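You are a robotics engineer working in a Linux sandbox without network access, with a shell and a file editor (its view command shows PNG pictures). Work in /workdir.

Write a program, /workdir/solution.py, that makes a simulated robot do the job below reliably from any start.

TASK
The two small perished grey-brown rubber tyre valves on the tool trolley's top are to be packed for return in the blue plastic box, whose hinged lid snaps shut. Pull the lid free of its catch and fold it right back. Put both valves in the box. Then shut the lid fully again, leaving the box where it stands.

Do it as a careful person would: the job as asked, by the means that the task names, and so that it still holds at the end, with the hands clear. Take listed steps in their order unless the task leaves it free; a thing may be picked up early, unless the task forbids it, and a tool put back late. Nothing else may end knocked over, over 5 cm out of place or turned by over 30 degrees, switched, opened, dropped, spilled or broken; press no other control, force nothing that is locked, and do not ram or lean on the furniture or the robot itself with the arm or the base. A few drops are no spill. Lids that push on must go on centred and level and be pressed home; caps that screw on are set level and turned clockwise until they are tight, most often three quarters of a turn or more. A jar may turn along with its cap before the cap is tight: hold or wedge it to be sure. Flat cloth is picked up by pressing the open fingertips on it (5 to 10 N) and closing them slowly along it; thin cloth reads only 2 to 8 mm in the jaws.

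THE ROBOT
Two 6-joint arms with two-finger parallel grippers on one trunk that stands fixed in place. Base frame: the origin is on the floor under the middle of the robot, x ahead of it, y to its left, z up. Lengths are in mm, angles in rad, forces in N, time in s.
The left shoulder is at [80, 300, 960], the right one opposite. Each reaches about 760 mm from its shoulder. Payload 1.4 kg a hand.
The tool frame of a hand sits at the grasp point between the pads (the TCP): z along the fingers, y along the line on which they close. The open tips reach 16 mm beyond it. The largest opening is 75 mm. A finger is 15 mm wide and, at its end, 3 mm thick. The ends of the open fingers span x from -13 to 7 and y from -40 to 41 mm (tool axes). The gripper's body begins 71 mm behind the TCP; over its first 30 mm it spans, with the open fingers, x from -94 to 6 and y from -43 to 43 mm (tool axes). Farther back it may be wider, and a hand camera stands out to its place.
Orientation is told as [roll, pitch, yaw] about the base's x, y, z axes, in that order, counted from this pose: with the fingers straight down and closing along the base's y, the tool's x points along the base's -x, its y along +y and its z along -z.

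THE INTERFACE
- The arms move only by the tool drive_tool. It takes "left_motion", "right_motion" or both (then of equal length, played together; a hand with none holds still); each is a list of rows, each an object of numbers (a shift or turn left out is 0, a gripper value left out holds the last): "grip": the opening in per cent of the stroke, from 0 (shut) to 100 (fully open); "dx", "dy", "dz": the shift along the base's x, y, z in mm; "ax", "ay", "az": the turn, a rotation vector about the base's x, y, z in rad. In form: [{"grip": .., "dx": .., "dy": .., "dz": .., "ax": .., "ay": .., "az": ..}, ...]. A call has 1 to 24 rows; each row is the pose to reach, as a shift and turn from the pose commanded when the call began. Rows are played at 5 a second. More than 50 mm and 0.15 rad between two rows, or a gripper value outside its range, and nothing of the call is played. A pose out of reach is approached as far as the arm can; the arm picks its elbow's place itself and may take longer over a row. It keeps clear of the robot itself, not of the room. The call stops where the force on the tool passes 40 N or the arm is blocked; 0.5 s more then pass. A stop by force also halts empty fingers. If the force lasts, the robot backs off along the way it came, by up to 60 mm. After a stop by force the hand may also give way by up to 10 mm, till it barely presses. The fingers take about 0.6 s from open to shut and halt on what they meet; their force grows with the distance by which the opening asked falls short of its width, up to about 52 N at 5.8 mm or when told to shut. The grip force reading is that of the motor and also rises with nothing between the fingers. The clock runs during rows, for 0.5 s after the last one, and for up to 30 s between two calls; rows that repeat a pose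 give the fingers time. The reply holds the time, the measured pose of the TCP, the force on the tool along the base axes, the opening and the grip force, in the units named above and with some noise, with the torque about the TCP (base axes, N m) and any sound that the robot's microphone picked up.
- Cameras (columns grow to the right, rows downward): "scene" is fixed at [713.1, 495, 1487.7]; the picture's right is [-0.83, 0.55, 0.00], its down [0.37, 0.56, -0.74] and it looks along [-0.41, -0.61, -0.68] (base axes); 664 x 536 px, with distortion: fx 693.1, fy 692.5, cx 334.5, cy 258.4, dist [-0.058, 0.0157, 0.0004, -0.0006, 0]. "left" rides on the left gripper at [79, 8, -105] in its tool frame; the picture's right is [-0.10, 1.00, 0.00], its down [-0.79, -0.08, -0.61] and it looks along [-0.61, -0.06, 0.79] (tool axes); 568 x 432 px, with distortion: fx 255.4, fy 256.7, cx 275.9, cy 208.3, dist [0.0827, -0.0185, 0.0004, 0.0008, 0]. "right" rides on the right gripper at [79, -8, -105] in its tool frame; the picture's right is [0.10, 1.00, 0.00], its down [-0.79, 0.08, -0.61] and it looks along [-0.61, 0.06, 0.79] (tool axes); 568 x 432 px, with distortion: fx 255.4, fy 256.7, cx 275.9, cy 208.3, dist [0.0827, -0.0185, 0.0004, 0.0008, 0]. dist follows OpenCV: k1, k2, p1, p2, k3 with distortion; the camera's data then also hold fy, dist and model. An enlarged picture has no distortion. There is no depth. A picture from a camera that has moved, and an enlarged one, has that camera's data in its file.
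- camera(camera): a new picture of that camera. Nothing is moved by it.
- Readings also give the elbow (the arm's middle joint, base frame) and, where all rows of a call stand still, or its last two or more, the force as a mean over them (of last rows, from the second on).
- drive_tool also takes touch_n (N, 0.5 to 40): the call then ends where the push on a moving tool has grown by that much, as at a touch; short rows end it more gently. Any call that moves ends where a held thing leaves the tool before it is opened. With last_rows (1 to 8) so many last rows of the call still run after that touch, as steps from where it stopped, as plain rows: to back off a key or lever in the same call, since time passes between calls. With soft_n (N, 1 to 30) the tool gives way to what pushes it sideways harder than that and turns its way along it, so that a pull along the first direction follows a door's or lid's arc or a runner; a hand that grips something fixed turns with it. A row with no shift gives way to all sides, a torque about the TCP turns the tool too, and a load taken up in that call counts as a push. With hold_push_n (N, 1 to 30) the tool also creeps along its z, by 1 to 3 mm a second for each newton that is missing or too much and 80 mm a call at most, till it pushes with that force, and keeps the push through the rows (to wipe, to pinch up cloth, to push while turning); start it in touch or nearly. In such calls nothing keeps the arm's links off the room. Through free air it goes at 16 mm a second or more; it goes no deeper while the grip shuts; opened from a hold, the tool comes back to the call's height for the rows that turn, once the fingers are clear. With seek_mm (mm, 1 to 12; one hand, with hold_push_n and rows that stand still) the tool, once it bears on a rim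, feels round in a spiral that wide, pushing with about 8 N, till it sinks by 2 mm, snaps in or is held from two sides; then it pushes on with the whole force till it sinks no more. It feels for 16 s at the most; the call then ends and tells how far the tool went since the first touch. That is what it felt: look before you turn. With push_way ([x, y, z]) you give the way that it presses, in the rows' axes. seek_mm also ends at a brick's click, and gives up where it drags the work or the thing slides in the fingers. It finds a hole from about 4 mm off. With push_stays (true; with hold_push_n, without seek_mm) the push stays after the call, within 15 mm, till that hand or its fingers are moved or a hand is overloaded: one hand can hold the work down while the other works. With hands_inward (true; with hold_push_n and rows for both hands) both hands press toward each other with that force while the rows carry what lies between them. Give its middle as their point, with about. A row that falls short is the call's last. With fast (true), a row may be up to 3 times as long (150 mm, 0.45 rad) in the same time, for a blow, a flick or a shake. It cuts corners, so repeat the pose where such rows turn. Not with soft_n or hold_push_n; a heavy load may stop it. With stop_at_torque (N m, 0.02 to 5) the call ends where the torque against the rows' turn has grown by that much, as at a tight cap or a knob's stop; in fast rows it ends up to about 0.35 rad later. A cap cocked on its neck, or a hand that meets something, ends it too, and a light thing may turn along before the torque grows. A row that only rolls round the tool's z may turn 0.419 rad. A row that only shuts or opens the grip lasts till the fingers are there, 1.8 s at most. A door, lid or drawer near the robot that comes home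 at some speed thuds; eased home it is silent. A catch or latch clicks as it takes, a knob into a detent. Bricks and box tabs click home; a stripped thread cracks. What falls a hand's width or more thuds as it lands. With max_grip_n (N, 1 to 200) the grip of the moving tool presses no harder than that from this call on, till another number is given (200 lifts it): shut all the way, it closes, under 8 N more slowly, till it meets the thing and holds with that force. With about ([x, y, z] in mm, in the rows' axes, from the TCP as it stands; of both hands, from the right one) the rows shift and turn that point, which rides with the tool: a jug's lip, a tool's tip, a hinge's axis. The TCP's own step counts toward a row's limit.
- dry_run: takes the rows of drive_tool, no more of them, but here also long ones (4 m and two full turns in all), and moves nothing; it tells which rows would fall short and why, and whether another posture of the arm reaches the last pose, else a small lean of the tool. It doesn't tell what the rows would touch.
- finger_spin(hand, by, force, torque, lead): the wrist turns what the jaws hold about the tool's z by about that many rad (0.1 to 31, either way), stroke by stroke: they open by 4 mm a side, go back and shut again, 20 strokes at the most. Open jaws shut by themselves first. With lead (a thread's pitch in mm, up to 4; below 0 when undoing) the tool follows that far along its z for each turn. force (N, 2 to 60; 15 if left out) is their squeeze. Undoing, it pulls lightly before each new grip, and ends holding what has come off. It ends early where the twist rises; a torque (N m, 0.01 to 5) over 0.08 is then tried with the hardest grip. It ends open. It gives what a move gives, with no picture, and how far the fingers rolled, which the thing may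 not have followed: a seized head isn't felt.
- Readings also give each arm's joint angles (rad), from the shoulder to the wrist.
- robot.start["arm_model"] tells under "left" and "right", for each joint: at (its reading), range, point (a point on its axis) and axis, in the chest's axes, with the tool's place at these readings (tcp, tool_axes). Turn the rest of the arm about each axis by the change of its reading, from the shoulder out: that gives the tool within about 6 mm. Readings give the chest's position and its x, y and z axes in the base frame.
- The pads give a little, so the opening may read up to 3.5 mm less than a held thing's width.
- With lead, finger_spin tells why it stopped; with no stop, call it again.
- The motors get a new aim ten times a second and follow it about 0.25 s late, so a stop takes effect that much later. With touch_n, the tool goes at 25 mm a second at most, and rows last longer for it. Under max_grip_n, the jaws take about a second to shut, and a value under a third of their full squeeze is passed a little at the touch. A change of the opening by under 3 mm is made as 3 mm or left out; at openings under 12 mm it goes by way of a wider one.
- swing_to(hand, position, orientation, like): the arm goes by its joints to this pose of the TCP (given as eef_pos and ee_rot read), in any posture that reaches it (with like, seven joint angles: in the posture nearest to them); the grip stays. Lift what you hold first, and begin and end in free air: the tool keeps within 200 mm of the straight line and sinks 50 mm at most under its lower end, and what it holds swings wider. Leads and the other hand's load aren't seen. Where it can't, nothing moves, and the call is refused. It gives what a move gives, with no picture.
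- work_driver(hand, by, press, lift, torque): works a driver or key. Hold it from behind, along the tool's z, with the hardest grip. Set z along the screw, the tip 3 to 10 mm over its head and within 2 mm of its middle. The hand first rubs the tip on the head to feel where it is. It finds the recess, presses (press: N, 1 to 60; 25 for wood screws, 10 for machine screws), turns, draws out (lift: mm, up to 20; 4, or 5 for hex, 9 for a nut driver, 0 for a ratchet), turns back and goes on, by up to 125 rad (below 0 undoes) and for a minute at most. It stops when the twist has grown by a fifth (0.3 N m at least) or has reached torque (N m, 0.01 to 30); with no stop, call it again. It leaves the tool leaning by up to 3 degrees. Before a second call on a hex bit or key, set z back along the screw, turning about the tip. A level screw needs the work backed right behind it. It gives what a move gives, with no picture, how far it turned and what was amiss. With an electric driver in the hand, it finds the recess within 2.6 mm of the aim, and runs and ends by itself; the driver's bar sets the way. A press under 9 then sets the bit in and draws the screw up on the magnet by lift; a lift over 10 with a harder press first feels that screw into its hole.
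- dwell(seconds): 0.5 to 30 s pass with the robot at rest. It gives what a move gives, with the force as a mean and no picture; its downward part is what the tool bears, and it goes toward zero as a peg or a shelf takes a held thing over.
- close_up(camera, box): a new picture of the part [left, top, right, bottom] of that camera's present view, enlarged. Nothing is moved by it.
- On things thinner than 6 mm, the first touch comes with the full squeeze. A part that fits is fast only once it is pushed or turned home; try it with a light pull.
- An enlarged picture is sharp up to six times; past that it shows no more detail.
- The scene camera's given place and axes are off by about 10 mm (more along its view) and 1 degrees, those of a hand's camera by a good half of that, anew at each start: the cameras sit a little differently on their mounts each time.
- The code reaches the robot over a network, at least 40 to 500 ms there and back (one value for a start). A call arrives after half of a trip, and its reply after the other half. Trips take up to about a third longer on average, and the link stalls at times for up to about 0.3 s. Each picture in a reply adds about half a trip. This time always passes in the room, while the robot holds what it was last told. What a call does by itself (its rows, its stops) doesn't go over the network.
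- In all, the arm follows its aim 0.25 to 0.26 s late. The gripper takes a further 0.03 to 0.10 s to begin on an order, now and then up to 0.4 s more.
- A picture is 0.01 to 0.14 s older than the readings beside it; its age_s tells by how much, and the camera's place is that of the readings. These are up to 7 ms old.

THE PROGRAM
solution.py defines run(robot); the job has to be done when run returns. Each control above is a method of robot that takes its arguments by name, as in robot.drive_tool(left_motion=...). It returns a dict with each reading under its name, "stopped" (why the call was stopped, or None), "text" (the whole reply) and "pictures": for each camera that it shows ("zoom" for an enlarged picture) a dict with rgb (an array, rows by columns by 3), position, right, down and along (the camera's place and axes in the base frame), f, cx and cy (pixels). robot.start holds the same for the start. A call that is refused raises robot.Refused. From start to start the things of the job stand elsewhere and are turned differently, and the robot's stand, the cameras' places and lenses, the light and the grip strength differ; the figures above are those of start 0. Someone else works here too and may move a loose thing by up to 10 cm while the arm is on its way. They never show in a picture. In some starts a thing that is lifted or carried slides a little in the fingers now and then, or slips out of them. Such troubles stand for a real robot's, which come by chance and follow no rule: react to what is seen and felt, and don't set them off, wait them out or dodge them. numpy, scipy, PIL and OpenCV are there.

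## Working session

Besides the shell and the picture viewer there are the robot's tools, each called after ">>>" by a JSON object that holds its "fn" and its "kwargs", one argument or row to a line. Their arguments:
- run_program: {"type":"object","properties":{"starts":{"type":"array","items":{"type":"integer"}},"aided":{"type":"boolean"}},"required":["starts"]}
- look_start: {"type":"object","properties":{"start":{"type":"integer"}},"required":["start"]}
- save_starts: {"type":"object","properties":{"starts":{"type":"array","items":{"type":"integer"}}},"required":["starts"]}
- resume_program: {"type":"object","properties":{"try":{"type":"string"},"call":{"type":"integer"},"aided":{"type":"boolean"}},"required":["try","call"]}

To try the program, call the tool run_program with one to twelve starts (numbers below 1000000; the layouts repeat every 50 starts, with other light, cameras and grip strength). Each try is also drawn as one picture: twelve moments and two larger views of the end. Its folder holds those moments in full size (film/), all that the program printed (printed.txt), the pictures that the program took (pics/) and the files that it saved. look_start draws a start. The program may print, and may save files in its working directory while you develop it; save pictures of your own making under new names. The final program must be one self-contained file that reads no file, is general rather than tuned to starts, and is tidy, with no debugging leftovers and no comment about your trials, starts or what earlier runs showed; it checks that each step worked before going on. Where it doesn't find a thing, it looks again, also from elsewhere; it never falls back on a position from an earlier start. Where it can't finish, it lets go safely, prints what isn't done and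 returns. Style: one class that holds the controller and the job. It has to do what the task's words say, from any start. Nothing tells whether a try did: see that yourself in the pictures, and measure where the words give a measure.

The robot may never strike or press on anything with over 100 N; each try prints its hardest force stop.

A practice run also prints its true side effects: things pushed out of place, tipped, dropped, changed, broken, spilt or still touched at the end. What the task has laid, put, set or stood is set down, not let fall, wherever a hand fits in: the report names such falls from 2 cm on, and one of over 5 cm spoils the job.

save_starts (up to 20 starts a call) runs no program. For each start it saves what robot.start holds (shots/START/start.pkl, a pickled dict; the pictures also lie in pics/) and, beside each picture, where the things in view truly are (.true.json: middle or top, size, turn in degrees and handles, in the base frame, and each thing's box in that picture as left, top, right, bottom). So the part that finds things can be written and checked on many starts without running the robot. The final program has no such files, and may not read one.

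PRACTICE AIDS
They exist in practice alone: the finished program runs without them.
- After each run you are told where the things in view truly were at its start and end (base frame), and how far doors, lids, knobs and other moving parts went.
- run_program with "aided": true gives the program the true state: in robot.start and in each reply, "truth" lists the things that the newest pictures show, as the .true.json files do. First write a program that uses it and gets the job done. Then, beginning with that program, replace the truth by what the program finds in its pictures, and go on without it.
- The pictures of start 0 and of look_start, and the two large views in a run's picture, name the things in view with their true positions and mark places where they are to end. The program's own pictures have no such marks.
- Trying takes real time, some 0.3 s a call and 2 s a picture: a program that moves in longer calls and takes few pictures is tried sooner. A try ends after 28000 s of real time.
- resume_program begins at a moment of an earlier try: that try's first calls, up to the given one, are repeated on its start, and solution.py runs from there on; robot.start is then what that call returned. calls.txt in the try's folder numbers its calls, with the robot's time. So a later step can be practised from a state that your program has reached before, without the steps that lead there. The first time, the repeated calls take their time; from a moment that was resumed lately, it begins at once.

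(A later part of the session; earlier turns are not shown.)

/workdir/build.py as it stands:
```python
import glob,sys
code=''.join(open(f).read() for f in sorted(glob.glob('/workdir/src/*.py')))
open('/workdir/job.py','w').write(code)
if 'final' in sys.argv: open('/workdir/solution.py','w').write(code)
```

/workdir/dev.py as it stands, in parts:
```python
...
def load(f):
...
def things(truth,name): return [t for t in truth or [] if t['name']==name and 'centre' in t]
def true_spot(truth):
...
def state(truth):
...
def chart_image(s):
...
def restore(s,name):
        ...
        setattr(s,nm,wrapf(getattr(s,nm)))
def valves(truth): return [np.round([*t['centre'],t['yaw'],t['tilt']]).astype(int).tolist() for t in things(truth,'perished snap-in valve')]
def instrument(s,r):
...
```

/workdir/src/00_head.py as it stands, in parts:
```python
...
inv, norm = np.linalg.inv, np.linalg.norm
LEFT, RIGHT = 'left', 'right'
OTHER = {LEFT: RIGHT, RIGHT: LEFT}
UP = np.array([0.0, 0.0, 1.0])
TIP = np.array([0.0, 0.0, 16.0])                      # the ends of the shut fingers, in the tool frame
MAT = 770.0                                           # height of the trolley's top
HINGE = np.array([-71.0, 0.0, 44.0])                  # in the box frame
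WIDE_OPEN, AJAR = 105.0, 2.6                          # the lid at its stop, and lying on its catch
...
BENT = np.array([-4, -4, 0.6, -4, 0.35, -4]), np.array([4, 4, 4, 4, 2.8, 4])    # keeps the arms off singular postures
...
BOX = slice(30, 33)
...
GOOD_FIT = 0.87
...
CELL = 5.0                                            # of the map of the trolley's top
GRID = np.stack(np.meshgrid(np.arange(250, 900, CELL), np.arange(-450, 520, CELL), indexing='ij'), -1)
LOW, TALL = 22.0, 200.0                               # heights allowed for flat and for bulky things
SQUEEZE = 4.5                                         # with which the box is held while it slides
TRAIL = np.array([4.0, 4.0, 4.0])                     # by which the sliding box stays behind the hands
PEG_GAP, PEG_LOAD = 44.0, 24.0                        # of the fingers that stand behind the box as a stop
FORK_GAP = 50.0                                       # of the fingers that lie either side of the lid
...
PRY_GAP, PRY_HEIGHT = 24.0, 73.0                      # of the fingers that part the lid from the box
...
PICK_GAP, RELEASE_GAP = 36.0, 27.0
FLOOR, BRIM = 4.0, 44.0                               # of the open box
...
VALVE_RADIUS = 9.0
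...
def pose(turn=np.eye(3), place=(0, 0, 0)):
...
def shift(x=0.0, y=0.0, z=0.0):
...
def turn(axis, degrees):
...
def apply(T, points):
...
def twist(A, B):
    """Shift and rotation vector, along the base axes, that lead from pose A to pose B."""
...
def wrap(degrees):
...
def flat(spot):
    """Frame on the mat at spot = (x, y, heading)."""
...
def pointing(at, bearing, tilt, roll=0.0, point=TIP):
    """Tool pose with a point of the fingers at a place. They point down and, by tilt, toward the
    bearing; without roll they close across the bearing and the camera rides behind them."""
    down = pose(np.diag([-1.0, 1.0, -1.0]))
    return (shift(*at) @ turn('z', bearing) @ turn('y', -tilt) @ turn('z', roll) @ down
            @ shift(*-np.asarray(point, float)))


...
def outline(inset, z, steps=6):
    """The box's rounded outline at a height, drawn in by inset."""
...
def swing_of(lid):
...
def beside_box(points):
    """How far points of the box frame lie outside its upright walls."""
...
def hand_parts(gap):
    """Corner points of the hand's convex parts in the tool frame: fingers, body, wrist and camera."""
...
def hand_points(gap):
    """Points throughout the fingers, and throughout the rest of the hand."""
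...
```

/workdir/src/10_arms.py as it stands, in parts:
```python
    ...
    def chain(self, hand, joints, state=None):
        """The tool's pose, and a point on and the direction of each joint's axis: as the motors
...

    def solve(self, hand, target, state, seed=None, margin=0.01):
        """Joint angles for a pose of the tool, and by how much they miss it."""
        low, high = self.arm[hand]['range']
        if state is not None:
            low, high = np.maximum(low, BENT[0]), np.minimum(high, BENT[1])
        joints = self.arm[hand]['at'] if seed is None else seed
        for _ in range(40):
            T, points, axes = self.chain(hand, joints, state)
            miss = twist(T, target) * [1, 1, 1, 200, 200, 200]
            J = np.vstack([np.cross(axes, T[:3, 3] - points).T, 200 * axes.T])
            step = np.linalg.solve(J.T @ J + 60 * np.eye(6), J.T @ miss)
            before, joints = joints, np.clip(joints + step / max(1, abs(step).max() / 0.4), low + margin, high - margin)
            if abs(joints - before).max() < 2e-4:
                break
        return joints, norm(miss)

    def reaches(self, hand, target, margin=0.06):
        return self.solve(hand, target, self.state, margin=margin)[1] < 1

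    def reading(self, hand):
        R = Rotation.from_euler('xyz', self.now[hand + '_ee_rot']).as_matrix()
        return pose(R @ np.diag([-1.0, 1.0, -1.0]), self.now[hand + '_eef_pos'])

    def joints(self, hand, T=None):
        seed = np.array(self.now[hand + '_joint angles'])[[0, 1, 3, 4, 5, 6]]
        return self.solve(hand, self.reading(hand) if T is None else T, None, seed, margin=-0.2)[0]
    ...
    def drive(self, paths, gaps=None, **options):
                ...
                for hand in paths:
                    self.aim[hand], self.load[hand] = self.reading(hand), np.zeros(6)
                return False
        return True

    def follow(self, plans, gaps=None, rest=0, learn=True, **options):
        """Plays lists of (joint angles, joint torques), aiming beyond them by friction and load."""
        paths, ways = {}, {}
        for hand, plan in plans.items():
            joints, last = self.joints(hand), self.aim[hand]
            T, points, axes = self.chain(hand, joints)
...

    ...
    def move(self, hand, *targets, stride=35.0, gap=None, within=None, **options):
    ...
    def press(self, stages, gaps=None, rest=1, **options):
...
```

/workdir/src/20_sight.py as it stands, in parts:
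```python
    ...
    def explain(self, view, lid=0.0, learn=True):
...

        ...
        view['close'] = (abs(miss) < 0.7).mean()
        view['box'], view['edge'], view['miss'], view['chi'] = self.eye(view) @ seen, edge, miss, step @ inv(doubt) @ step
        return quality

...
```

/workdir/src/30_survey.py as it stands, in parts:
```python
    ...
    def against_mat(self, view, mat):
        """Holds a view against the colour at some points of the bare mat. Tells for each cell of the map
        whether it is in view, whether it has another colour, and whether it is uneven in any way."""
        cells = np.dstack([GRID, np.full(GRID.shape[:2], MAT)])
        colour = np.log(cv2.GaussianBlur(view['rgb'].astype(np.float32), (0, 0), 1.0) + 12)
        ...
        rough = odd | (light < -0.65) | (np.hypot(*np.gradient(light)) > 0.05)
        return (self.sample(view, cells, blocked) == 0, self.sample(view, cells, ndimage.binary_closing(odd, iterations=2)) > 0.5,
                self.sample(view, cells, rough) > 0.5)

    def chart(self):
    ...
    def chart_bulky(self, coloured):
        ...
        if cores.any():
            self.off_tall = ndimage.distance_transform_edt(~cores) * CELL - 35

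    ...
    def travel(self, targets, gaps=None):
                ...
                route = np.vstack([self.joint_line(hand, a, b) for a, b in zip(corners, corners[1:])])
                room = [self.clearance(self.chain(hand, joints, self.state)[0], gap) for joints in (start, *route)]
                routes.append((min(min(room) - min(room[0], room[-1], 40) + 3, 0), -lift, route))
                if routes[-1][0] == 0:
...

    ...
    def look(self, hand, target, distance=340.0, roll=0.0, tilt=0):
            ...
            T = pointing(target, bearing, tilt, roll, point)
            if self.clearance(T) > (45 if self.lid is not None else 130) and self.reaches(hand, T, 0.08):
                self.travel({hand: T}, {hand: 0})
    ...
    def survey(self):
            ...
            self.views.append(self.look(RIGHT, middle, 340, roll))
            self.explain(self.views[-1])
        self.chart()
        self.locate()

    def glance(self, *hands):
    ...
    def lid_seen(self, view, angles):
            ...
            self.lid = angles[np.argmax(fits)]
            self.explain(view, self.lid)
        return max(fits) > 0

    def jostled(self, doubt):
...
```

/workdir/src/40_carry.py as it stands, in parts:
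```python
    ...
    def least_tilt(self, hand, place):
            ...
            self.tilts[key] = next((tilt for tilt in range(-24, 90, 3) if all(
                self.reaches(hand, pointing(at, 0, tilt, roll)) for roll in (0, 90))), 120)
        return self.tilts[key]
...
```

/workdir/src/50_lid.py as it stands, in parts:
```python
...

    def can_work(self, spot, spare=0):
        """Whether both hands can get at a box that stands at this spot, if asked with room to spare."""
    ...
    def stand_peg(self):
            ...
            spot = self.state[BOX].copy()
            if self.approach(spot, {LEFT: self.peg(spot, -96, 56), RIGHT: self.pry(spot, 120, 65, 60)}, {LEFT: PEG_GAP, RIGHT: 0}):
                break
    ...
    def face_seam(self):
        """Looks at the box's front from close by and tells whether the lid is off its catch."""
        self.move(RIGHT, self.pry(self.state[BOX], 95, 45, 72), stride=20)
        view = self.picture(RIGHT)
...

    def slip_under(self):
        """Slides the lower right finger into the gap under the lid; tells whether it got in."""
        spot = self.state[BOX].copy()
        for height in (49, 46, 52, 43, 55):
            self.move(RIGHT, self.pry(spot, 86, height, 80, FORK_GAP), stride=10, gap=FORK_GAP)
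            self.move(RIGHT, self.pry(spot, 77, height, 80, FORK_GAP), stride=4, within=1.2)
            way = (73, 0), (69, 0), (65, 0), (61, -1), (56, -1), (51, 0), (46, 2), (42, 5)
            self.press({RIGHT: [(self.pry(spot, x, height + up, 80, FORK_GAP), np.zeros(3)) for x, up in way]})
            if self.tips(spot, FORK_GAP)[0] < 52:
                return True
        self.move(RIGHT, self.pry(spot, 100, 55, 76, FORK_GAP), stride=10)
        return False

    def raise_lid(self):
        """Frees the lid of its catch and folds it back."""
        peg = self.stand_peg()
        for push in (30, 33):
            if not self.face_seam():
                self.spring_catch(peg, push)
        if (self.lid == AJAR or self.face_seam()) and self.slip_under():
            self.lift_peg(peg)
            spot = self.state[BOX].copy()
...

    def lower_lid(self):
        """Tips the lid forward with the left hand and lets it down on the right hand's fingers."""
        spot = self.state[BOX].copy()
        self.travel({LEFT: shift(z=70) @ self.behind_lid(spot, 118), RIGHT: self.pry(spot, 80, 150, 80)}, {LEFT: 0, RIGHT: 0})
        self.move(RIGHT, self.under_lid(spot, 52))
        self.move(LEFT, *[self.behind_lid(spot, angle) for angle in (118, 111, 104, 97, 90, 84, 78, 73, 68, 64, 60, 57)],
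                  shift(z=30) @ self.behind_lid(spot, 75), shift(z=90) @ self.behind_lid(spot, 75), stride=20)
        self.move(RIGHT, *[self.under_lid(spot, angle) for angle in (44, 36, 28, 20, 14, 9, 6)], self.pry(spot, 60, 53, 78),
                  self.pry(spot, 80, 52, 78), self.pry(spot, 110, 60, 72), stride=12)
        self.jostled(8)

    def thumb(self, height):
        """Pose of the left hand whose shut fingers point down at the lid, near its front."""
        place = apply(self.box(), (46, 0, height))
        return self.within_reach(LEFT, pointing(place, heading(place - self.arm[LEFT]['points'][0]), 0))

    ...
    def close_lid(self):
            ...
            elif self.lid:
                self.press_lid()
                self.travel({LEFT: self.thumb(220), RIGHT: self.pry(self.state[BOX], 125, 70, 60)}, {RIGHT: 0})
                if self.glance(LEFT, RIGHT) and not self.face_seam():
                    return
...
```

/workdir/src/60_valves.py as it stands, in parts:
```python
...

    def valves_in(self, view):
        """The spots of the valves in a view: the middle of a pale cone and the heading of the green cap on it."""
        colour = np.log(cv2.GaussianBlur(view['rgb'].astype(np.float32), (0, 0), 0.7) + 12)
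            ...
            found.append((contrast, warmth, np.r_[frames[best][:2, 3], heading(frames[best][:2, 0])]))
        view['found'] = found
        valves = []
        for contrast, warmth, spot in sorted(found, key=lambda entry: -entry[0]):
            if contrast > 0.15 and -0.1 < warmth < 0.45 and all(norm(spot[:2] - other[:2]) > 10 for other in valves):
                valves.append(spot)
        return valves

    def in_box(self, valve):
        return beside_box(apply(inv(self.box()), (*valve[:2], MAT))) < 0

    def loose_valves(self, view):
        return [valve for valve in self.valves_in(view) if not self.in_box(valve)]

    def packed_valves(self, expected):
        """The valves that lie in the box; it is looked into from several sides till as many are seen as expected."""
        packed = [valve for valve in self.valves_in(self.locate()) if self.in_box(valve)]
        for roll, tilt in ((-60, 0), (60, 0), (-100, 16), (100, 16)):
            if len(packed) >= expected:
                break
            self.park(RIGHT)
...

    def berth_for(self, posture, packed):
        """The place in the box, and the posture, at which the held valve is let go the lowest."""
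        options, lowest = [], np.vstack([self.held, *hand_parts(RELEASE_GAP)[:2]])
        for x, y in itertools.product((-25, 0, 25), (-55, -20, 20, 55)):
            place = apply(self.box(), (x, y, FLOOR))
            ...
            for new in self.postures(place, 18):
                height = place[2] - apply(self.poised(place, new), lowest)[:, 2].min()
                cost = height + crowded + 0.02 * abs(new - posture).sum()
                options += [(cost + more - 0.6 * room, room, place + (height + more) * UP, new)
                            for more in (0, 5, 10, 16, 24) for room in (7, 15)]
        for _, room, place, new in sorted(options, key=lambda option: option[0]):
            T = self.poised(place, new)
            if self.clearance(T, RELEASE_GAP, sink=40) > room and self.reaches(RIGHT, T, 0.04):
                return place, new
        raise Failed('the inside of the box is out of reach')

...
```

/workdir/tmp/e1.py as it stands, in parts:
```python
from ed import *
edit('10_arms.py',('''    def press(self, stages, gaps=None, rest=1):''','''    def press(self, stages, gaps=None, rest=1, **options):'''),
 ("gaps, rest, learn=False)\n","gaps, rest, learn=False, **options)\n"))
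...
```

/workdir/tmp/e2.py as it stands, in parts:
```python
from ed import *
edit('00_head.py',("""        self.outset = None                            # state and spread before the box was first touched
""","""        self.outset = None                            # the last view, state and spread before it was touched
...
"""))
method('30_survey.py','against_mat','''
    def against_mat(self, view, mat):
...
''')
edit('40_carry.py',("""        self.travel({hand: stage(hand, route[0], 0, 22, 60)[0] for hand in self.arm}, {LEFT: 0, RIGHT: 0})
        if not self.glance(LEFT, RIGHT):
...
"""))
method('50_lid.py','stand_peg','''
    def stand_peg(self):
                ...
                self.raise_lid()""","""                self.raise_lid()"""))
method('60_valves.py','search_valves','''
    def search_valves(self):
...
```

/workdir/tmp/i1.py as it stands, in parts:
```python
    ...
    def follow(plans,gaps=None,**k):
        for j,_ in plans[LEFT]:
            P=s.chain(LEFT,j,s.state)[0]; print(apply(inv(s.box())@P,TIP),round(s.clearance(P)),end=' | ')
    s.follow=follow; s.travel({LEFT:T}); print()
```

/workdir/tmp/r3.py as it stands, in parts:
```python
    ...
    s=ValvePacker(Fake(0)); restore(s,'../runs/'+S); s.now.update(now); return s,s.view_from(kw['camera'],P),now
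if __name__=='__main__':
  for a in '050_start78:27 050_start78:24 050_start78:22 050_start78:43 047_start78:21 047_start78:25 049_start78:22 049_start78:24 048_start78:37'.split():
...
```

View /workdir/tmp/m.png

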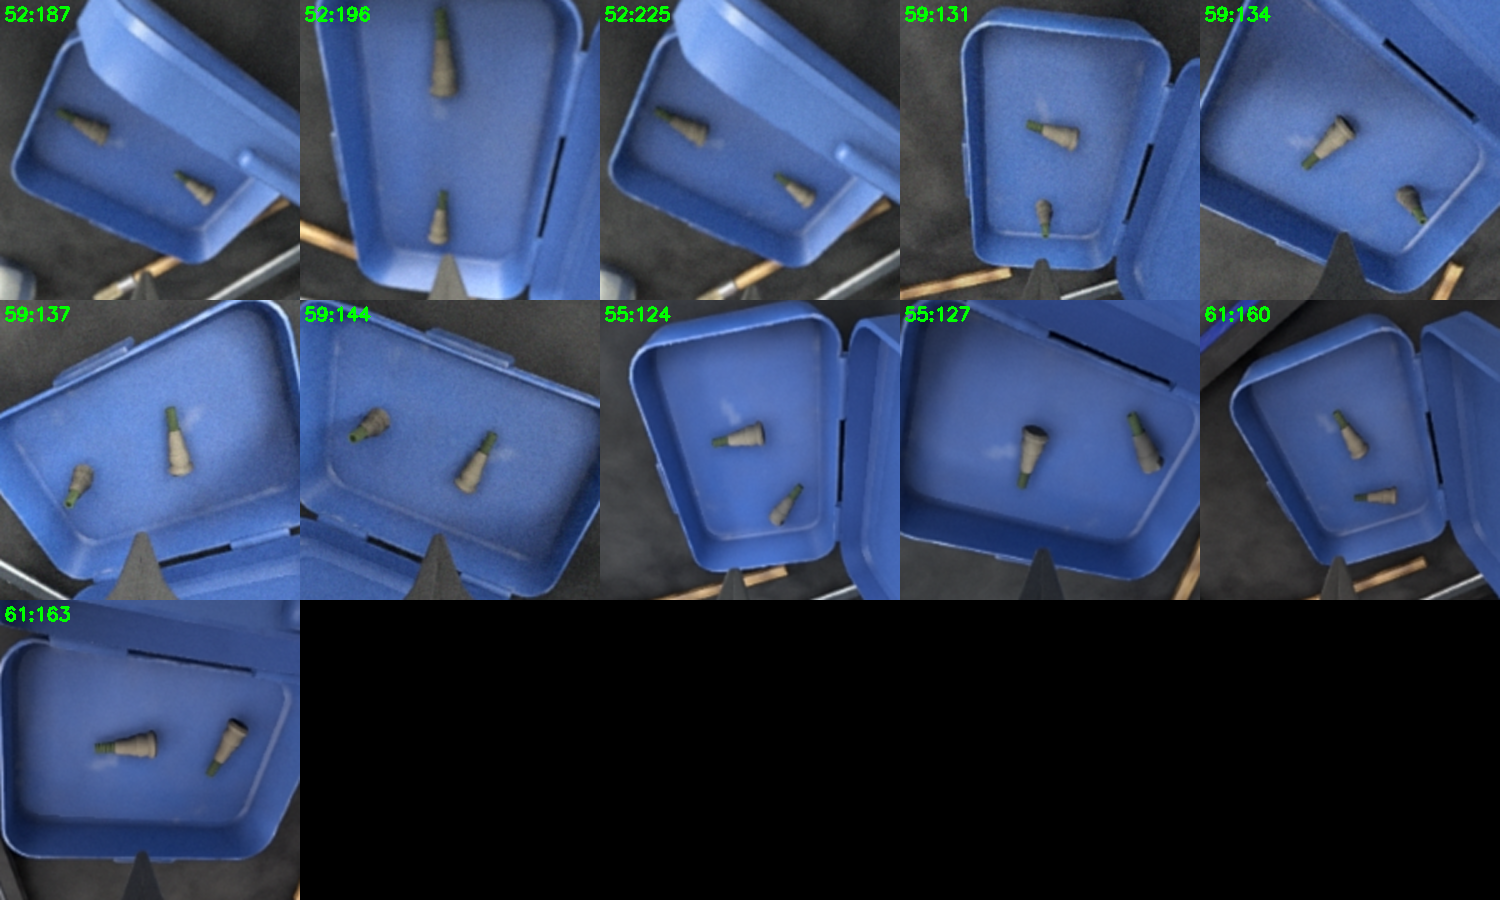

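```bash
cd /workdir/tmp && cat > i6.py <<'E'
from i2 import *
run='054_start61'; s=ValvePacker(Fake(0)); restore(s,'../runs/'+run+'/s_opening.pkl'); D=drives(run)
print(Fake(0).start['arm_model']['right']['range'])
for n in (171,172,173,174,185,188,190,193):
    kw,r=D[n]; s.now.update(r); print(n,r['right_joint angles'],s.joints(RIGHT).round(2).tolist(),r['right_eef_pos'],len(kw.get('right_motion',[])),np.round(list(kw['right_motion'][0].values()),2).tolist() if 'right_motion' in kw else '')
print(D[190][1]['text'][:400].split('\n')[0])
E
python i6.py
```

```text
[[-2.58309, 3.01942], [-1.53589, 2.05949], [0.0, 0.0], [0.03491, 3.05433], [-1.53589, 1.53589], [0.03491, 3.10669], [-2.05949, 2.05949]]
171 [-0.054, 1.272, 0.0, 0.719, 1.187, 0.367, -0.714] [-0.05, 1.27, 0.72, 1.19, 0.37, -0.71] [548.3, -181.4, 833.2] 13 [26.28, 22.91, -13.97, 0.09, 0.09, 0.05, 0.0]
172 [0.112, 1.042, 0.0, 1.175, 0.091, 0.363, 0.777] [0.11, 1.04, 1.17, 0.09, 0.36, 0.77] [574.0, -74.9, 900.6] 7 [0.63, 15.09, 6.19, 0.02, 0.08, -0.02]
173 [0.112, 1.042, 0.0, 1.175, 0.091, 0.363, 0.777] [0.11, 1.04, 1.17, 0.1, 0.36, 0.77] [574.1, -75.2, 900.4] 0 
174 [0.061, 1.408, 0.0, 0.513, 1.475, 0.304, -0.272] [0.06, 1.41, 0.51, 1.48, 0.3, -0.28] [505.6, -117.4, 854.5] 23 [4.31, -16.16, -15.48, -0.05, 0.03, 0.01]
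185 [-0.059, 1.237, 0.0, 1.047, 1.597, 0.808, -0.161] [-0.06, 1.24, 1.05, 1.6, 0.81, -0.16] [393.7, -209.8, 813.9] 13 [1.41, 3.97, -25.35, 0.02, 0.09, -0.09, 0.0]
188 [-0.061, 1.237, 0.0, 1.047, 1.597, 0.806, -0.161] [-0.06, 1.24, 1.05, 1.6, 0.81, -0.16] [393.8, -210.0, 813.9] 10 [17.25, 4.15, -11.34, 0.03, -0.09, -0.0]
190 [-0.061, 1.237, 0.0, 1.047, 1.597, 0.806, -0.161] [-0.06, 1.24, 1.05, 1.6, 0.81, -0.16] [393.8, -210.0, 813.9] 11 [1.21, -0.24, 13.82, -0.04, -0.07, 0.04]
193 [-0.061, 1.237, 0.0, 1.047, 1.597, 0.808, -0.161] [-0.06, 1.24, 1.05, 1.6, 0.81, -0.16] [393.9, -210.0, 813.8] 11 [1.28, -0.24, 13.75, -0.04, -0.07, 0.04]
clock: 350.8
```

```bash
cd /workdir/tmp && cat ed.py && cat > e20.py <<'E'
from ed import *
method('10_arms.py','solve','''    def solve(self, hand, target, state, seed=None, margin=0.01):
        """Joint angles for a pose of the tool, and by how much they miss it. Where a joint is at its
        end, the tool's turn gives way before its place does."""
        low, high = self.arm[hand]['range']
        if state is not None:
            low, high = np.maximum(low, BENT[0]), np.minimum(high, BENT[1])
        low, high = low + margin, high - margin
        joints = self.arm[hand]['at'] if seed is None else seed
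        for _ in range(40):
            T, points, axes = self.chain(hand, joints, state)
            miss = twist(T, target) * [1, 1, 1, 200, 200, 200]
            slopes = np.vstack([np.cross(axes, T[:3, 3] - points).T, 200 * axes.T])
            weights, free = np.ones(6), np.ones(6, bool)
            while True:
                J = slopes * weights[:, None] * free
                step = np.linalg.solve(J.T @ J + 60 * np.eye(6), J.T @ (miss * weights))
                stuck = free & np.where(step < 0, joints <= low, joints >= high)
                if not stuck.any():
                    break
                weights[3:], free = 0.15, free & ~stuck
            before, joints = joints, np.clip(joints + step / max(1, abs(step).max() / 0.4), low, high)
            if abs(joints - before).max() < 2e-4:
                break
        return joints, norm(miss)
''')
method('10_arms.py','reaches','''    def reaches(self, hand, target, margin=0.06, room=0.0):
        """Whether the arm takes a pose with a margin to its joints' ends and with room around it."""
        joints, miss = self.solve(hand, target, self.state, margin=margin)
        return miss < 1 and self.elbow_room(hand, joints) > room
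''')
edit('10_arms.py',('''    def follow(self, plans, gaps=None, rest=0, learn=True, **options):
        """Plays lists of (joint angles, joint torques), aiming beyond them by friction and load."""
        paths, ways = {}, {}
        for hand, plan in plans.items():
''','''    def unjam(self, hand):
        """Frees an arm that has been pushed past the end of a joint, from where no row would be played."""
        joints, (low, high) = self.joints(hand), self.arm[hand]['range']
        if np.maximum(low - joints, joints - high).max() > 0.02:
            joints = np.clip(joints - (0, 0.1, 0, 0, 0, 0), low + 0.1, high - 0.1)
            T = self.chain(hand, joints)[0]
            self.now.update(self.robot.swing_to(
                hand=hand, position=T[:3, 3].tolist(), like=np.insert(joints, 2, 0).tolist(),
                orientation=Rotation.from_matrix(T[:3, :3] @ DOWN).as_euler('xyz').tolist()))
            self.aim[hand] = T

    def follow(self, plans, gaps=None, rest=0, learn=True, **options):
        """Plays lists of (joint angles, joint torques), aiming beyond them by friction and load."""
        paths, ways = {}, {}
        for hand, plan in plans.items():
'''),
("pose(R @ np.diag([-1.0, 1.0, -1.0]), ","pose(R @ DOWN, "),
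('''                    self.aim[hand], self.load[hand] = self.reading(hand), np.zeros(6)
''','''                    self.aim[hand], self.load[hand] = self.reading(hand), np.zeros(6)
                    self.unjam(hand)
'''))
edit('00_head.py',("UP = np.array([0.0, 0.0, 1.0])\n","UP = np.array([0.0, 0.0, 1.0])\nDOWN = np.diag([-1.0, 1.0, -1.0])                     # the tool's axes with the fingers straight down\n"),
('''    down = pose(np.diag([-1.0, 1.0, -1.0]))
''',''),("@ turn('z', roll) @ down\n","@ turn('z', roll) @ pose(DOWN)\n"),
("# heights allowed for flat and for bulky things\n","# heights allowed for flat and for bulky things\nFOOT = 25.0                                           # up to this height a bulky thing lies in its own shade\nARM_RADIUS = 42.0\n"))
edit('20_sight.py',("        view['box'], view['edge'], view['miss'], view['chi'] = self.eye(view) @ seen, edge, miss, step @ inv(doubt) @ step\n",""))
edit('30_survey.py',
('''        """Holds a view against the colour at some points of the bare mat. Tells for each cell of the map
        whether it is in view, whether it has another colour, and whether it is uneven in any way."""
''','''        """Holds a view against the colour at some points of the bare mat. Tells for each cell of the map
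        whether it is in view, whether another colour stands on it, and whether it is uneven in any way."""
'''),
('''        return (self.sample(view, cells, blocked) == 0, self.sample(view, cells, ndimage.binary_closing(odd, iterations=2)) > 0.5,
                self.sample(view, cells, rough) > 0.5)
''','''        standing = self.sample(view, cells + FOOT * UP, ndimage.binary_closing(odd, iterations=2) & ~blocked)
        return self.sample(view, cells, blocked) == 0, standing > 0.5, self.sample(view, cells, rough) > 0.5
'''),
("* CELL - 35","* CELL - 24"),
('''                room = [self.clearance(self.chain(hand, joints, self.state)[0], gap) for joints in (start, *route)]
''','''                room = [min(self.clearance(self.chain(hand, joints, self.state)[0], gap), self.elbow_room(hand, joints))
                        for joints in (start, *route)]
'''),
("self.reaches(hand, T, 0.08):","self.reaches(hand, T, 0.08, 30):"),
('''            self.explain(self.views[-1])
        self.chart()
''','''            self.explain(self.views[-1])
        self.views.append(self.look(RIGHT, (*GRID[self.top].mean(0) - (50, 190), MAT), 380, -50))
        self.chart()
'''))
method('30_survey.py','clearance','''    def room(self, points, box=True, sink=0.0):
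        """The least distance of points from the things on the mat and from the mat, taken as lower by sink."""
        height = points[:, 2] - MAT
        distances = [height + sink, np.maximum(self.on_map(self.off_low, points), height - LOW),
                     np.maximum(self.on_map(self.off_tall, points), height - TALL)]
        if box and self.lid is not None:
            base = apply(inv(self.box()), points)
            cover, wall = apply(inv(swing_of(self.lid)), base), beside_box(base)
            distances += [np.maximum(abs(wall + 3) - 3 if self.lid > 90 else wall, height - BRIM),
                          np.maximum(beside_box(cover), abs(cover[:, 2] - 60) - 16)]
        return np.min(distances)

    def clearance(self, T, gap=0.0, box=True, sink=0.0):
        """The room around a hand at a pose; its fingers may sink toward the mat."""
        fingers, body = hand_points(gap)
        return min(self.room(apply(T, fingers), box, sink), self.room(apply(T, body), box))

    def elbow_room(self, hand, joints):
        """The room around the forearm and the motors of the wrist."""
        elbow, wrist, motor = self.chain(hand, joints, self.state)[1][2:5]
        return self.room(np.vstack([np.linspace(elbow, wrist, 8), motor]), box=False) - ARM_RADIUS
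''')
edit('40_carry.py',('''                self.reaches(hand, pointing(at, 0, tilt, roll)) for roll in (0, 90))), 120)''',
'''                self.solve(hand, pointing(at, 0, tilt, roll), self.state, margin=0.06)[1] < 1 for roll in (0, 90))), 120)'''))
method('50_lid.py','can_work','''    def before_seam(self, spot, back=0.0):
        return self.pry(spot, 95 + back, 45, 72)

    def can_work(self, spot, spare=0):
        """Whether both hands can get at a box that stands at this spot, if asked with room to spare."""
        tips, margin = apply(flat(spot), [(-77, -25, 0), (-77, 25, 0), (-90, 0, 0)]), 0.04 + 0.08 * spare
        poses = [(RIGHT, self.before_seam(spot, 12 * spare)), (RIGHT, self.pry(spot, 40, PRY_HEIGHT, 88)),
                 (RIGHT, self.under_lid(spot, 76, FORK_GAP)), (LEFT, self.peg(spot)), (LEFT, self.behind_lid(spot, 115))]
        return (abs(wrap(spot[2] + 112)) < 19 and norm(spot[:2] - self.arm[RIGHT]['points'][0][:2]) < 668 - 14 * spare
                and self.on_map(self.off_low, tips).min() > 12 + 10 * spare and abs(poses[3][1][2, 1]) < 0.4 - margin
                and all(self.room(apply(T, hand_points(0)[1]), box=False) > -4 and self.reaches(hand, T, margin)
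                        for hand, T in poses))
''')
method('50_lid.py','slip_under','''    def slip_under(self):
        """Slides the lower right finger into the gap under the lid; tells whether it is seen to be in."""
        bias = -1.0
        for height in (47.5, 45.5, 49.5, 43.5, 51.5):
            spot, z = self.state[BOX].copy(), height + bias
            self.move(RIGHT, self.pry(spot, 84, z, 80, FORK_GAP), stride=10, gap=FORK_GAP)
            self.move(RIGHT, self.pry(spot, 75, z, 80, FORK_GAP), stride=4, within=1.2)
            self.press({RIGHT: [(self.pry(spot, x, z, 80, FORK_GAP), np.zeros(3)) for x in (71, 67, 63, 59, 55, 52)]})
            self.jostled(4)
            self.explain(self.picture(RIGHT), AJAR)
            x, _, reached = self.tips(self.state[BOX], FORK_GAP)
            if x < 60:
                return self.move(RIGHT, self.pry(self.state[BOX], 42, 54, 80, FORK_GAP), stride=5)
            bias = np.clip(z - reached, -3, 3)
        self.move(RIGHT, self.pry(self.state[BOX], 92, 50, 76, FORK_GAP), stride=10)
        return False
''')
edit('50_lid.py',("RIGHT: self.pry(spot, 120, 65, 60)}","RIGHT: self.pry(spot, 98, 90, 55)}"),
("self.move(RIGHT, self.pry(self.state[BOX], 95, 45, 72), stride=20)","self.move(RIGHT, self.before_seam(self.state[BOX]), stride=20)"),
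('''        for push in (30, 33):
            if not self.face_seam():
                self.spring_catch(peg, push)
        if (self.lid == AJAR or self.face_seam()) and self.slip_under():
''','''        free = self.face_seam()
        for push in (30, 33):
            if not free:
                self.spring_catch(peg, push)
                free = self.face_seam()
        if free and self.slip_under():
'''))
method('50_lid.py','lower_lid','''    def lower_lid(self):
        """Tips the lid forward with the left hand and lets it down on the right hand's fingers."""
        spot = self.state[BOX].copy()
        cushioned = self.reaches(RIGHT, self.before_seam(spot), 0.02, -10) and self.reaches(RIGHT, self.under_lid(spot, 52), 0.02)
        self.travel({LEFT: shift(z=70) @ self.behind_lid(spot, 120)}, {LEFT: 0})
        if cushioned:
            self.travel({RIGHT: self.pry(spot, 50, 160, 80)}, {RIGHT: 0})
            self.move(RIGHT, self.under_lid(spot, 52))
        self.move(LEFT, *[self.behind_lid(spot, angle) for angle in (118, 111, 104, 97, 90, 84, 78, 73, 68, 64, 60, 57)],
                  shift(z=30) @ self.behind_lid(spot, 75), shift(z=90) @ self.behind_lid(spot, 75), stride=20)
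        if cushioned:
            self.move(RIGHT, *[self.under_lid(spot, angle) for angle in (44, 36, 28, 20, 14, 9, 6)], self.pry(spot, 60, 53, 78),
                      self.pry(spot, 80, 52, 78), self.pry(spot, 92, 55, 74), self.pry(spot, 98, 90, 55), stride=12)
        self.jostled(8)
''')
edit('50_lid.py',('''                self.press_lid()
                self.travel({LEFT: self.thumb(220), RIGHT: self.pry(self.state[BOX], 125, 70, 60)}, {RIGHT: 0})
''','''                if not self.reaches(RIGHT, self.before_seam(self.state[BOX]), 0.02, -10):
                    self.present_box()
                self.press_lid()
                self.travel({LEFT: self.thumb(220), RIGHT: self.pry(self.state[BOX], 98, 90, 55)}, {RIGHT: 0})
'''))
edit('60_valves.py',("        view['found'] = found\n",""),
("The spots of the valves in a view: the middle","The spots of the valves on the mat in a view: the middle"),
("    def valves_in(self, view):","    def loose_valves(self, view):"),
('''            if contrast > 0.15 and -0.1 < warmth < 0.45 and all(norm(spot[:2] - other[:2]) > 10 for other in valves):
                valves.append(spot)
        return valves

    def in_box(self, valve):
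        return beside_box(apply(inv(self.box()), (*valve[:2], MAT))) < 0

    def loose_valves(self, view):
        return [valve for valve in self.valves_in(view) if not self.in_box(valve)]
''','''            if contrast > 0.15 and -0.1 < warmth < 0.45 and all(norm(spot[:2] - other[:2]) > 10 for other in valves):
                valves.append(spot)
        return [valve for valve in valves if beside_box(apply(inv(self.box()), (*valve[:2], MAT))) > 0]

    def boxed_valves(self, view):
        """The places of the valves against the box's blue inside in a view; two that touch make a large patch."""
        red, green, blue = cv2.GaussianBlur(view['rgb'].astype(np.float32), (0, 0), 0.7).transpose(2, 0, 1)
        inside = self.cover(view, [apply(self.box(), outline(7, BRIM))]) & ~view['hidden']
        labels, count = ndimage.label(inside & (blue < np.minimum(1.15 * np.maximum(red, green), 230)))
        places = []
        for label in range(1, count + 1):
            patch = self.on_plane(view, np.argwhere(labels == label)[:, ::-1], FLOOR + VALVE_RADIUS)
            area = len(patch) * (apply(inv(self.eye(view)), patch.mean(0))[2] / view['K'][0, 0]) ** 2
            places += [patch.mean(0)] * np.searchsorted((100, 780), area)
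        return places
'''),
("packed = [valve for valve in self.valves_in(self.locate()) if self.in_box(valve)]","packed = self.boxed_valves(self.locate())"),
('''            self.explain(view, self.lid)
            packed = max(packed, [valve for valve in self.valves_in(view) if self.in_box(valve)], key=len)
''','''            if self.explain(view, self.lid) > GOOD_FIT:
                packed = max(packed, self.boxed_valves(view), key=len)
'''),
("    def berth_for(self, posture, packed):\n        \"\"\"The place in the box, and the posture, at which the held valve is let go the lowest.\"\"\"\n        options, lowest = [], np.vstack([self.held, *hand_parts(RELEASE_GAP)[:2]])\n",
 "    def berth_for(self, posture, packed):\n        \"\"\"The place in the box, and the posture, at which the held valve is let go low and about level.\"\"\"\n        options, lowest = [], np.vstack([self.held, *hand_parts(RELEASE_GAP)[:2]])\n"),
('''                height = place[2] - apply(self.poised(place, new), lowest)[:, 2].min()
                cost = height + crowded + 0.02 * abs(new - posture).sum()
''','''                T = self.poised(place, new)
                height = place[2] - apply(T, lowest)[:, 2].min()
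                cost = height + crowded + 0.4 * np.ptp(apply(T, self.held)[:, 2]) + 0.02 * abs(new - posture).sum()
'''))
E
python e20.py && cd .. && python build.py && cd tmp && cat > v4.py <<'E'
from r3 import *
for run,ns,S in(('054_start52',(160,187,196,225),'s_packing'),('054_start59',(86,108,131,134,137,144),'s_packing'),('054_start55',(80,101,124,127),'s_packing'),('054_start61',(117,138,160,163),'s_packing')):
    for n in ns:
        s,v,now=get('%s:%d'%(run,n),run+'/'+S+'.pkl'); s.explain(v,105)
        import job; f=np.searchsorted; A=[]
        job.np.searchsorted=lambda a,b:(A.append(round(b)),f(a,b))[1]
        V=s.boxed_valves(v); job.np.searchsorted=f
        print(run[-2:],n,len(V),A,end=' | ')
E
python v4.py; python i1.py 2>&1 | cut -c1-600
```

```text
def edit(p,*pairs):
    p='/workdir/src/'+p; t=open(p).read()
    for a,b in pairs:
        assert t.count(a)==1,(p,t.count(a),a); t=t.replace(a,b)
    open(p,'w').write(t)
def method(p,name,new):
    """replaces a method (with its decorator) by new text; appends it if absent"""
    import re
    p='/workdir/src/'+p; t=open(p).read()
    m=re.search(r'(    @staticmethod\n)?    def %s\(.*?\n\n(?=    (def |@|# ---)|\Z|\ndef )'%name,t,re.S)
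    new=new.strip('\n')+'\n\n' if new.strip() else ''
    open(p,'w').write(t[:m.start()]+new+t[m.end():] if m else t+new)
52 160 1 [478] | 52 187 2 [467, 406] | 52 196 2 [562, 256] | 52 225 2 [486, 423] | 59 86 0 [] | 59 108 1 [485] | 59 131 2 [492, 284] | 59 134 2 [459, 296] | 59 137 2 [505, 360] | 59 144 2 [354, 481] | 55 80 0 [] | 55 101 1 [416] | 55 124 2 [417, 315] | 55 127 2 [398, 362] | 61 117 0 [] | 61 138 1 [437] | 61 160 2 [445, 368] | 61 163 2 [421, 444] | [559.2  85.3 249.3] [[-2.58, -1.54, 0.03, -1.54, 0.03, -2.06], [3.02, 2.06, 3.05, 1.54, 3.11, 2.06]]
0 [606.  232.  899.9] [-0.05, 0.99, 0.75, 0.97, 0.84, -0.54] 0.00697480038473098 [0.29, -0.65, -0.71]
35 [606.  232.  934.9] [-0.05, 0.99, 0.63, 1.08, 0.85, -0.52] 3.672871141423093 [0.29, -0.65, -0.71]
70 [606.  232.  969.9] [-0.06, 0.92, 0.63, 1.08, 0.85, -0.48] 14.330422677843737 [0.29, -0.65, -0.71]
now [0.43, 0.72, 0.85, 1.27, 1.58, -1.04]
[-31.7 -55.3 214.2] 75 | [-31.9 -57.7 241.4] 81 | [-41.  -49.7 237.1] 71 | [-50.7 -41.8 234.1] 59 | [-61.2 -34.  232.5] 50 | [-72.6 -26.6 232.4] 40 | [-85.  -19.8 233.5] 43 | [-98.4 -13.8 236. ] 48 | [-112.8   -8.9  239.7] 55 | [-128.2   -5.1  244.6] 64 | [-144.6   -2.8  250.5] 73 | [-145.7   -0.2  219.8] 44 | [-146.1    0.8  188.9] 14 | 
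[527.7  62.  255.3] [[-2.58, -1.54, 0.03, -1.54, 0.03, -2.06], [3.02, 2.06, 3.05, 1.54, 3.11, 2.06]]
0 [561.9 213.6 900.3] [-0.05, 1.02, 0.73, 1.18, 0.8, -0.35] 0.00800657759961561 [0.17, -0.66, -0.73]
35 [561.9 213.6 935.3] [-0.05, 1.0, 0.63, 1.27, 0.8, -0.33] 4.918578282967143 [0.17, -0.66, -0.73]
70 [561.9 213.6 970.3] [-0.05, 0.93, 0.63, 1.27, 0.8, -0.29] 15.907648286799976 [0.17, -0.66, -0.73]
now [0.5, 0.6, 1.13, 1.15, 1.55, -1.01]
[-30.  -53.4 201.5] 73 | [-30.4 -54.9 227.9] 79 | [-39.2 -48.1 225. ] 70 | [-48.3 -41.5 223.1] 58 | [-57.8 -35.1 222.2] 48 | [-67.9 -29.  222.4] 40 | [-78.7 -23.1 223.8] 33 | [-90.2 -17.7 226.2] 37 | [-102.5  -12.8  229.7] 44 | [-115.7   -8.5  234.2] 51 | [-129.8   -5.   239.8] 60 | [-145.    -2.4  246.3] 70 | [-145.8    0.1  217.6] 42 | [-146.     0.9  188.8] 15 | 
```

```bash
cd /workdir/tmp && sed -i 's/np.searchsorted((100, 780)/np.searchsorted((100, 690)/' ../src/60_valves.py && (cd ..; python build.py) && cat > f1.py <<'E'
from r3 import *
from multiprocessing import Pool
def layout(n):
    T=[]
    for f in glob.glob('../shots/%d/pics/*.true.json'%n)+glob.glob('../shots/%d/*.true.json'%n):
        t=json.load(open(f)); T+=t if isinstance(t,list) else t.get('things',[])
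    b=true_spot(T); V=sorted(t['centre'][1] for t in things(T,'perished snap-in valve')); v=things(T,'perished snap-in valve')[0]['centre']
    return b,np.array([v[0],max(V) if len(set(V))>1 else round(v[1]/50+.4)*50 if v[1]%50 else v[1]])
def world(b,v):
    s=ValvePacker(Fake(0)); s.state[BOX]=b; s.lid=0.
    G=GRID-v; free=(abs(G-(50,145))<(207,342)).all(2)
    seg=lambda a,b,r:norm(G-(np.array(a)+np.clip((G-a)@(np.subtract(b,a))/norm(np.subtract(b,a))**2,0,1)[...,None]*np.subtract(b,a)),axis=2)<r
    free&=~(seg((105,-85),(135,135),16)|seg((208,-110),(226,400),20)|seg((10,-10),(-15,15),14)|seg((0,-35),(0,-65),14)|seg((-3,-145),(-3,-146),40))
    s.off_low=ndimage.distance_transform_edt(free)*CELL; s.off_tall=norm(G-(-3,-145),axis=2)-44; return s
def one(n):
    try: b,v=layout(n)
    except Exception as e: return '%d no truth'%n
    s=world(b,v); t=time.time(); out='%d v%s box%s '%(n,v.round().astype(int),b.round().astype(int))
    if s.can_work(b): return out+'as is'
    try: g=s.work_spot()
    except Failed: return out+'NO SPOT'
    out+='-> %s room %.0f t%.0f '%(g.astype(int),s.on_map(s.off_low,g[None])[0],time.time()-t); L=[]
    def slide(hold,route): s.state[BOX]=route[-1]; L.append(hold)
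    s.slide=slide; s.pivot=g[:2]
    ok=s.bring(g,g[:2],lambda p:near(p,g,10) or s.can_work(p)); out+='%s%d '%('ok' if ok else 'STUCK',len(L)); L.clear()
    s.state[BOX][:2]-=12*flat(g)[:2,0]
    ok=s.bring(b,g[:2],lambda p:near(p,b,12)); return out+'back %s%d'%('ok' if ok else 'STUCK %s'%(s.state[BOX]-b),len(L))
if __name__=='__main__':
    for l in Pool(8).map(one,range(30),1): print(l)
E
time python f1.py
```

```text
0 v[ 523 -150] box[470 139 -88] -> [ 500  140 -108] room 135 t1 ok1 back ok1
1 v[ 523 -150] box[ 454   84 -153] -> [ 500   80 -108] room 135 t1 ok1 back ok1
2 v[ 473 -150] box[491 165  71] -> [ 490  160 -108] room 175 t1 ok2 back ok2
3 v[ 523 -100] box[459 206 -37] -> [ 500  180 -108] room 135 t3 ok1 back ok1
4 v[ 523 -100] box[470 191  65] -> [ 500  180 -108] room 135 t2 ok2 back ok2
5 v[ 573 -100] box[ 543  117 -177] -> [ 530  120 -108] room 115 t10 ok2 back ok2
6 v[ 523 -150] box[517 154  61] -> [ 520  150 -108] room 155 t1 ok2 back ok2
7 v[ 523 -100] box[475 206 -12] -> [ 500  180 -108] room 135 t4 ok2 back ok2
8 v[ 523 -150] box[472 192  38] -> [ 500  180 -108] room 135 t2 ok2 back ok2
9 v[ 523 -100] box[585 200 148] -> [ 530  150 -108] room 159 t10 ok1 back ok1
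10 v[ 573 -150] box[477  30 179] -> [ 540   70 -108] room 125 t5 ok1 back ok1
11 v[ 573 -100] box[610 172 -98] -> [ 530  150 -108] room 115 t14 ok1 back ok1
12 v[ 573 -150] box[563 186 -35] -> [ 540   70 -108] room 125 t14 ok2 back ok2
13 v[ 473 -150] box[403  54 152] -> [ 460   90 -108] room 145 t6 ok1 back ok1
14 v[ 523 -100] box[484 193 -26] -> [ 500  180 -108] room 135 t2 ok1 back ok1
15 v[ 523 -100] box[470 234  81] -> [ 500  180 -108] room 135 t6 ok2 back ok2
16 v[473 -50] box[460 110   5] -> [ 470  130 -116] room 131 t4 ok2 back ok2
17 v[ 523 -150] box[498  49  22] -> [ 500   60 -108] room 135 t3 ok2 back ok2
18 v[ 523 -150] box[468 127 109] -> [ 500  130 -108] room 135 t2 ok2 back ok2
19 v[ 523 -100] box[444  74 163] -> [ 500   70 -116] room 135 t2 ok1 back ok1
20 v[ 573 -150] box[515  19   8] -> [ 540   70 -108] room 125 t6 ok2 back ok2
21 v[ 523 -100] box[504 229 -90] -> [ 500  180 -108] room 135 t7 ok1 back ok1
22 v[473 -50] box[ 479  278 -135] -> [ 450  220 -108] room 135 t8 ok1 back ok1
23 v[ 523 -100] box[520 241  34] -> [ 500  180 -108] room 135 t10 ok2 back ok2
24 v[473 -50] box[ 527  235 -100] -> [ 490  190 -116] room 145 t8 ok1 back ok1
25 v[ 473 -100] box[ 461  170 -110] as is
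26 v[473 -50] box[444 197 158] -> [ 450  200 -108] room 135 t1 ok1 back ok1
27 v[ 573 -150] box[608 145 179] -> [ 540   70 -108] room 125 t13 ok1 back ok1
28 v[ 473 -150] box[525 117 -85] -> [ 520  120 -108] room 147 t1 ok1 back ok1
29 v[ 573 -100] box[623 205 -42] -> [ 530  150 -108] room 115 t12 ok2 back ok2
real	1m52.612s
user	2m52.616s
sys	0m0.445s
```

```bash
cd /workdir/tmp && nproc && cat > f2.py <<'E'
import f1
from f1 import *
C=[((520,200,30),(573,-50)),((600,270,-90),(573,-50)),((500,110,170),(573,-50)),((480,290,100),(523,-50)),((570,120,-20),(523,-50)),((620,280,150),(573,-100))]
f1.layout=lambda n:tuple(np.array(x,float) for x in C[n])
if __name__=='__main__':
    for l in Pool(2).map(one,range(len(C)),1): print(l)
E
python f2.py; cd ..; printf "import sys; sys.path.insert(0,'/workdir')\nfrom dev import *\nrun=logged(full)\n" > solution.py; cd tmp; timeout 300 python smoke.py 3 2>&1 | tail -5 | cut -c1-200
```

```text
2
0 v[573 -50] box[520 200  30] -> [ 530  150 -108] room 115 t2 ok2 back ok2
1 v[573 -50] box[600 270 -90] -> [ 530  150 -108] room 115 t3 ok1 back ok2
2 v[573 -50] box[500 110 170] -> [ 530  140 -108] room 115 t1 ok2 back ok2
3 v[523 -50] box[480 290 100] -> [ 500  180 -108] room 135 t2 ok2 back ok2
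4 v[523 -50] box[570 120 -20] -> [ 520  150 -116] room 139 t1 ok1 back ok2
5 v[ 573 -100] box[620 280 150] -> [ 530  150 -108] room 115 t3 ok1 back ok1
FAILED opening the lid and packing the valves 32
end 33 BOX [459. 206. -37.] tilt [0, 0, 0] LID [-0.0, -0.0, -0.0]
```

```bash
cd /workdir/tmp && cat smoke.py; tail -5 log.txt | cut -c1-200
```

```text
"""runs solution.py against a kinematic stand-in: catches coding errors only"""
from off import *
import gc,runpy,job
class Sim:
    Refused=RuntimeError
    def __init__(r,n):
        r.start=Fake(n).start; r.k=ValvePacker(r); r.now={k:v for k,v in r.start.items() if k not in('pictures','arm_model')}; r.k.now=r.now
        r.all=[t for f in glob.glob(f'/workdir/shots/{n}/pics/*.true.json') for t in json.load(open(f))['things']]; r.spot=true_spot(r.all)
        r.valves=[np.array(p) for p in sorted({tuple(t['centre'][:2]) for t in things(r.all,'perished snap-in valve')})]; r.t=r.valves[-1]+(50,145)
        r.mount={h:r.k.view_from(h,r.start['pictures'][h])['mount'] for h in(LEFT,RIGHT)}; r.start=dict(r.start,truth=r.all); r.now['clock']=0; r.s=None; r.held=None
    def ctl(r):
        if r.s is None: r.s=[o for o in gc.get_objects() if type(o).__name__=='ValvePacker' and o is not r.k][-1]
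        return r.s
    def reply(r,**k): return dict(r.now,stopped=None,text='',truth=r.all,**k)
    def dwell(r,seconds): return r.reply()
    def drive_tool(r,left_motion=None,right_motion=None,**kw):
        text=''
        for h,rows in((LEFT,left_motion),(RIGHT,right_motion)):
            if not rows: continue
            assert len(rows)<=24; A=r.k.reading(h); last=A; q=r.k.joints(h)
            for row in rows:
                T=moved(A,np.array([row.get(k,0) for k in('dx','dy','dz','ax','ay','az')])); e=twist(last,T); last=T
                assert norm(e[:3])<=50 and norm(e[3:])<=.15,e
                q,miss=r.k.solve(h,T,None,q,0)
                if miss>3: print('   short',h,round(miss))
            r.now[h+'_eef_pos']=T[:3,3]; r.now[h+'_ee_rot']=Rotation.from_matrix(T[:3,:3]@np.diag([-1,1,-1.])).as_euler('xyz'); r.now[h+'_joint angles']=np.insert(q,2,0)
            if 'grip' in row:
                assert 0<=row['grip']<=100; g=row['grip']*.75; tip=apply(T,(0,0,9))
                if h==RIGHT:
                    if r.held is None and g<5 and r.now[h+'_finger_gap']>20: r.held=next((i for i,v in enumerate(r.valves) if norm(tip-(*v,MAT+8))<25),None)
                    if r.held is not None and g>16: r.valves[r.held]=tip[:2]; r.held=None
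                    if r.held is not None: g=13
                r.now[h+'_finger_gap']=g
            r.now['clock']+=len(rows)*.2
        return r.reply()
    def camera(r,camera):
        s=r.ctl(); k=r.k; P=dict(r.start['pictures'][camera]); E=k.reading(camera)@r.mount[camera]
        P.update(position=E[:3,3],right=E[:3,0],down=E[:3,1],along=E[:3,2]); v=k.view_from(camera,P); im=np.full(P['rgb'].shape,170,np.uint8)
        xy=k.on_plane(v,np.argwhere(np.ones(im.shape[:2]))[:,::-1],0)[:,:2].reshape(*im.shape[:2],2); im[(abs(xy-r.t)<(212,347)).all(2)]=50
        if s.touched and np.diag(s.spread)[BOX].max()>100: r.spot=s.state[BOX].copy()
        im[k.box_pixels(v,flat(r.spot),s.lid or 0)]=(90,135,220)
        for i,p in enumerate(r.valves):
            if i==r.held or (beside_box(apply(inv(flat(r.spot)),(*p,0)))<0 and (s.lid or 0)<90): continue
            im[k.cover(v,[apply(flat((*p,40))@turn('z',90),rod(0,8,8,(-14,18)))])]=(140,128,105); im[k.cover(v,[apply(flat((*p,40))@turn('z',90),rod(0,8,4,(-26,-14)))])]=(70,95,50)
        P['rgb']=cv2.GaussianBlur(im,(0,0),.6); return dict(pictures={camera:P},text='',truth=r.all)
os.makedirs('/workdir/tmp/smoke',exist_ok=True); os.chdir('/workdir/tmp/smoke')
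runpy.run_path('/workdir/solution.py')['run'](Sim(int(sys.argv[1])))tail: cannot open 'log.txt' for reading: No such file or directory
```

```bash
cd /workdir/tmp && tail -5 smoke/log.txt | cut -c1-200; cat > f3.py <<'E'
from r3 import *
s=ValvePacker(Fake(0)); restore(s,'smoke/s_the.pkl'); im,px=chart_image(s); cv2.imwrite('m.png',im)
E
python f3.py
```

```text
Not done: opening the lid and packing the valves (the box could not be turned within reach of the hands).
== opening the lid and packing the valves False 32
== shutting the lid True 32
== leaving the box where it stood True 32
end 33 BOX [459. 206. -37.] tilt [0, 0, 0] LID [-0.0, -0.0, -0.0]
```

View /workdir/tmp/m.png

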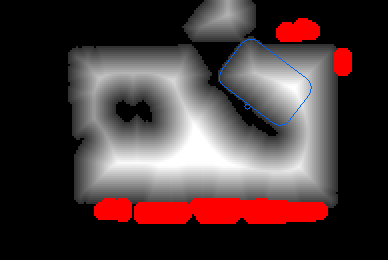

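```bash
cd /workdir/tmp && cat > f4.py <<'E'
from r3 import *
s=ValvePacker(Fake(0)); d=restore(s,'smoke/s_the.pkl'); ims=[]
ring=apply(s.box(), np.vstack([outline(-width, 0, 12) for width in (15, 30, 45, 60)]))
print(s.state[BOX],s.state[15:30])
for f in sorted(glob.glob('smoke/p*.pkl'),key=os.path.getmtime)[-7:]:
    P,now,kw=load(f); s.now.update(now); v=s.view_from(kw['camera'],P); a,b,c=s.against_mat(v,ring)
    im=cv2.resize((np.dstack([a*.3,b&a,c&a])*255).astype(np.uint8),(284,190)); ims.append(np.vstack([label(cv2.resize(draw(s,v,s.box()),(284,216)),f[-10:]),im]))
sheet(ims,4)
E
python f4.py
```

```text
[452.  209.7 323.1] [ 0.1 -0.   0.   0.4 -0.2 -0.  -1.4  5.7  5.3 -0.8  5.9 -0.3  0.1 -0.1  0. ]
```

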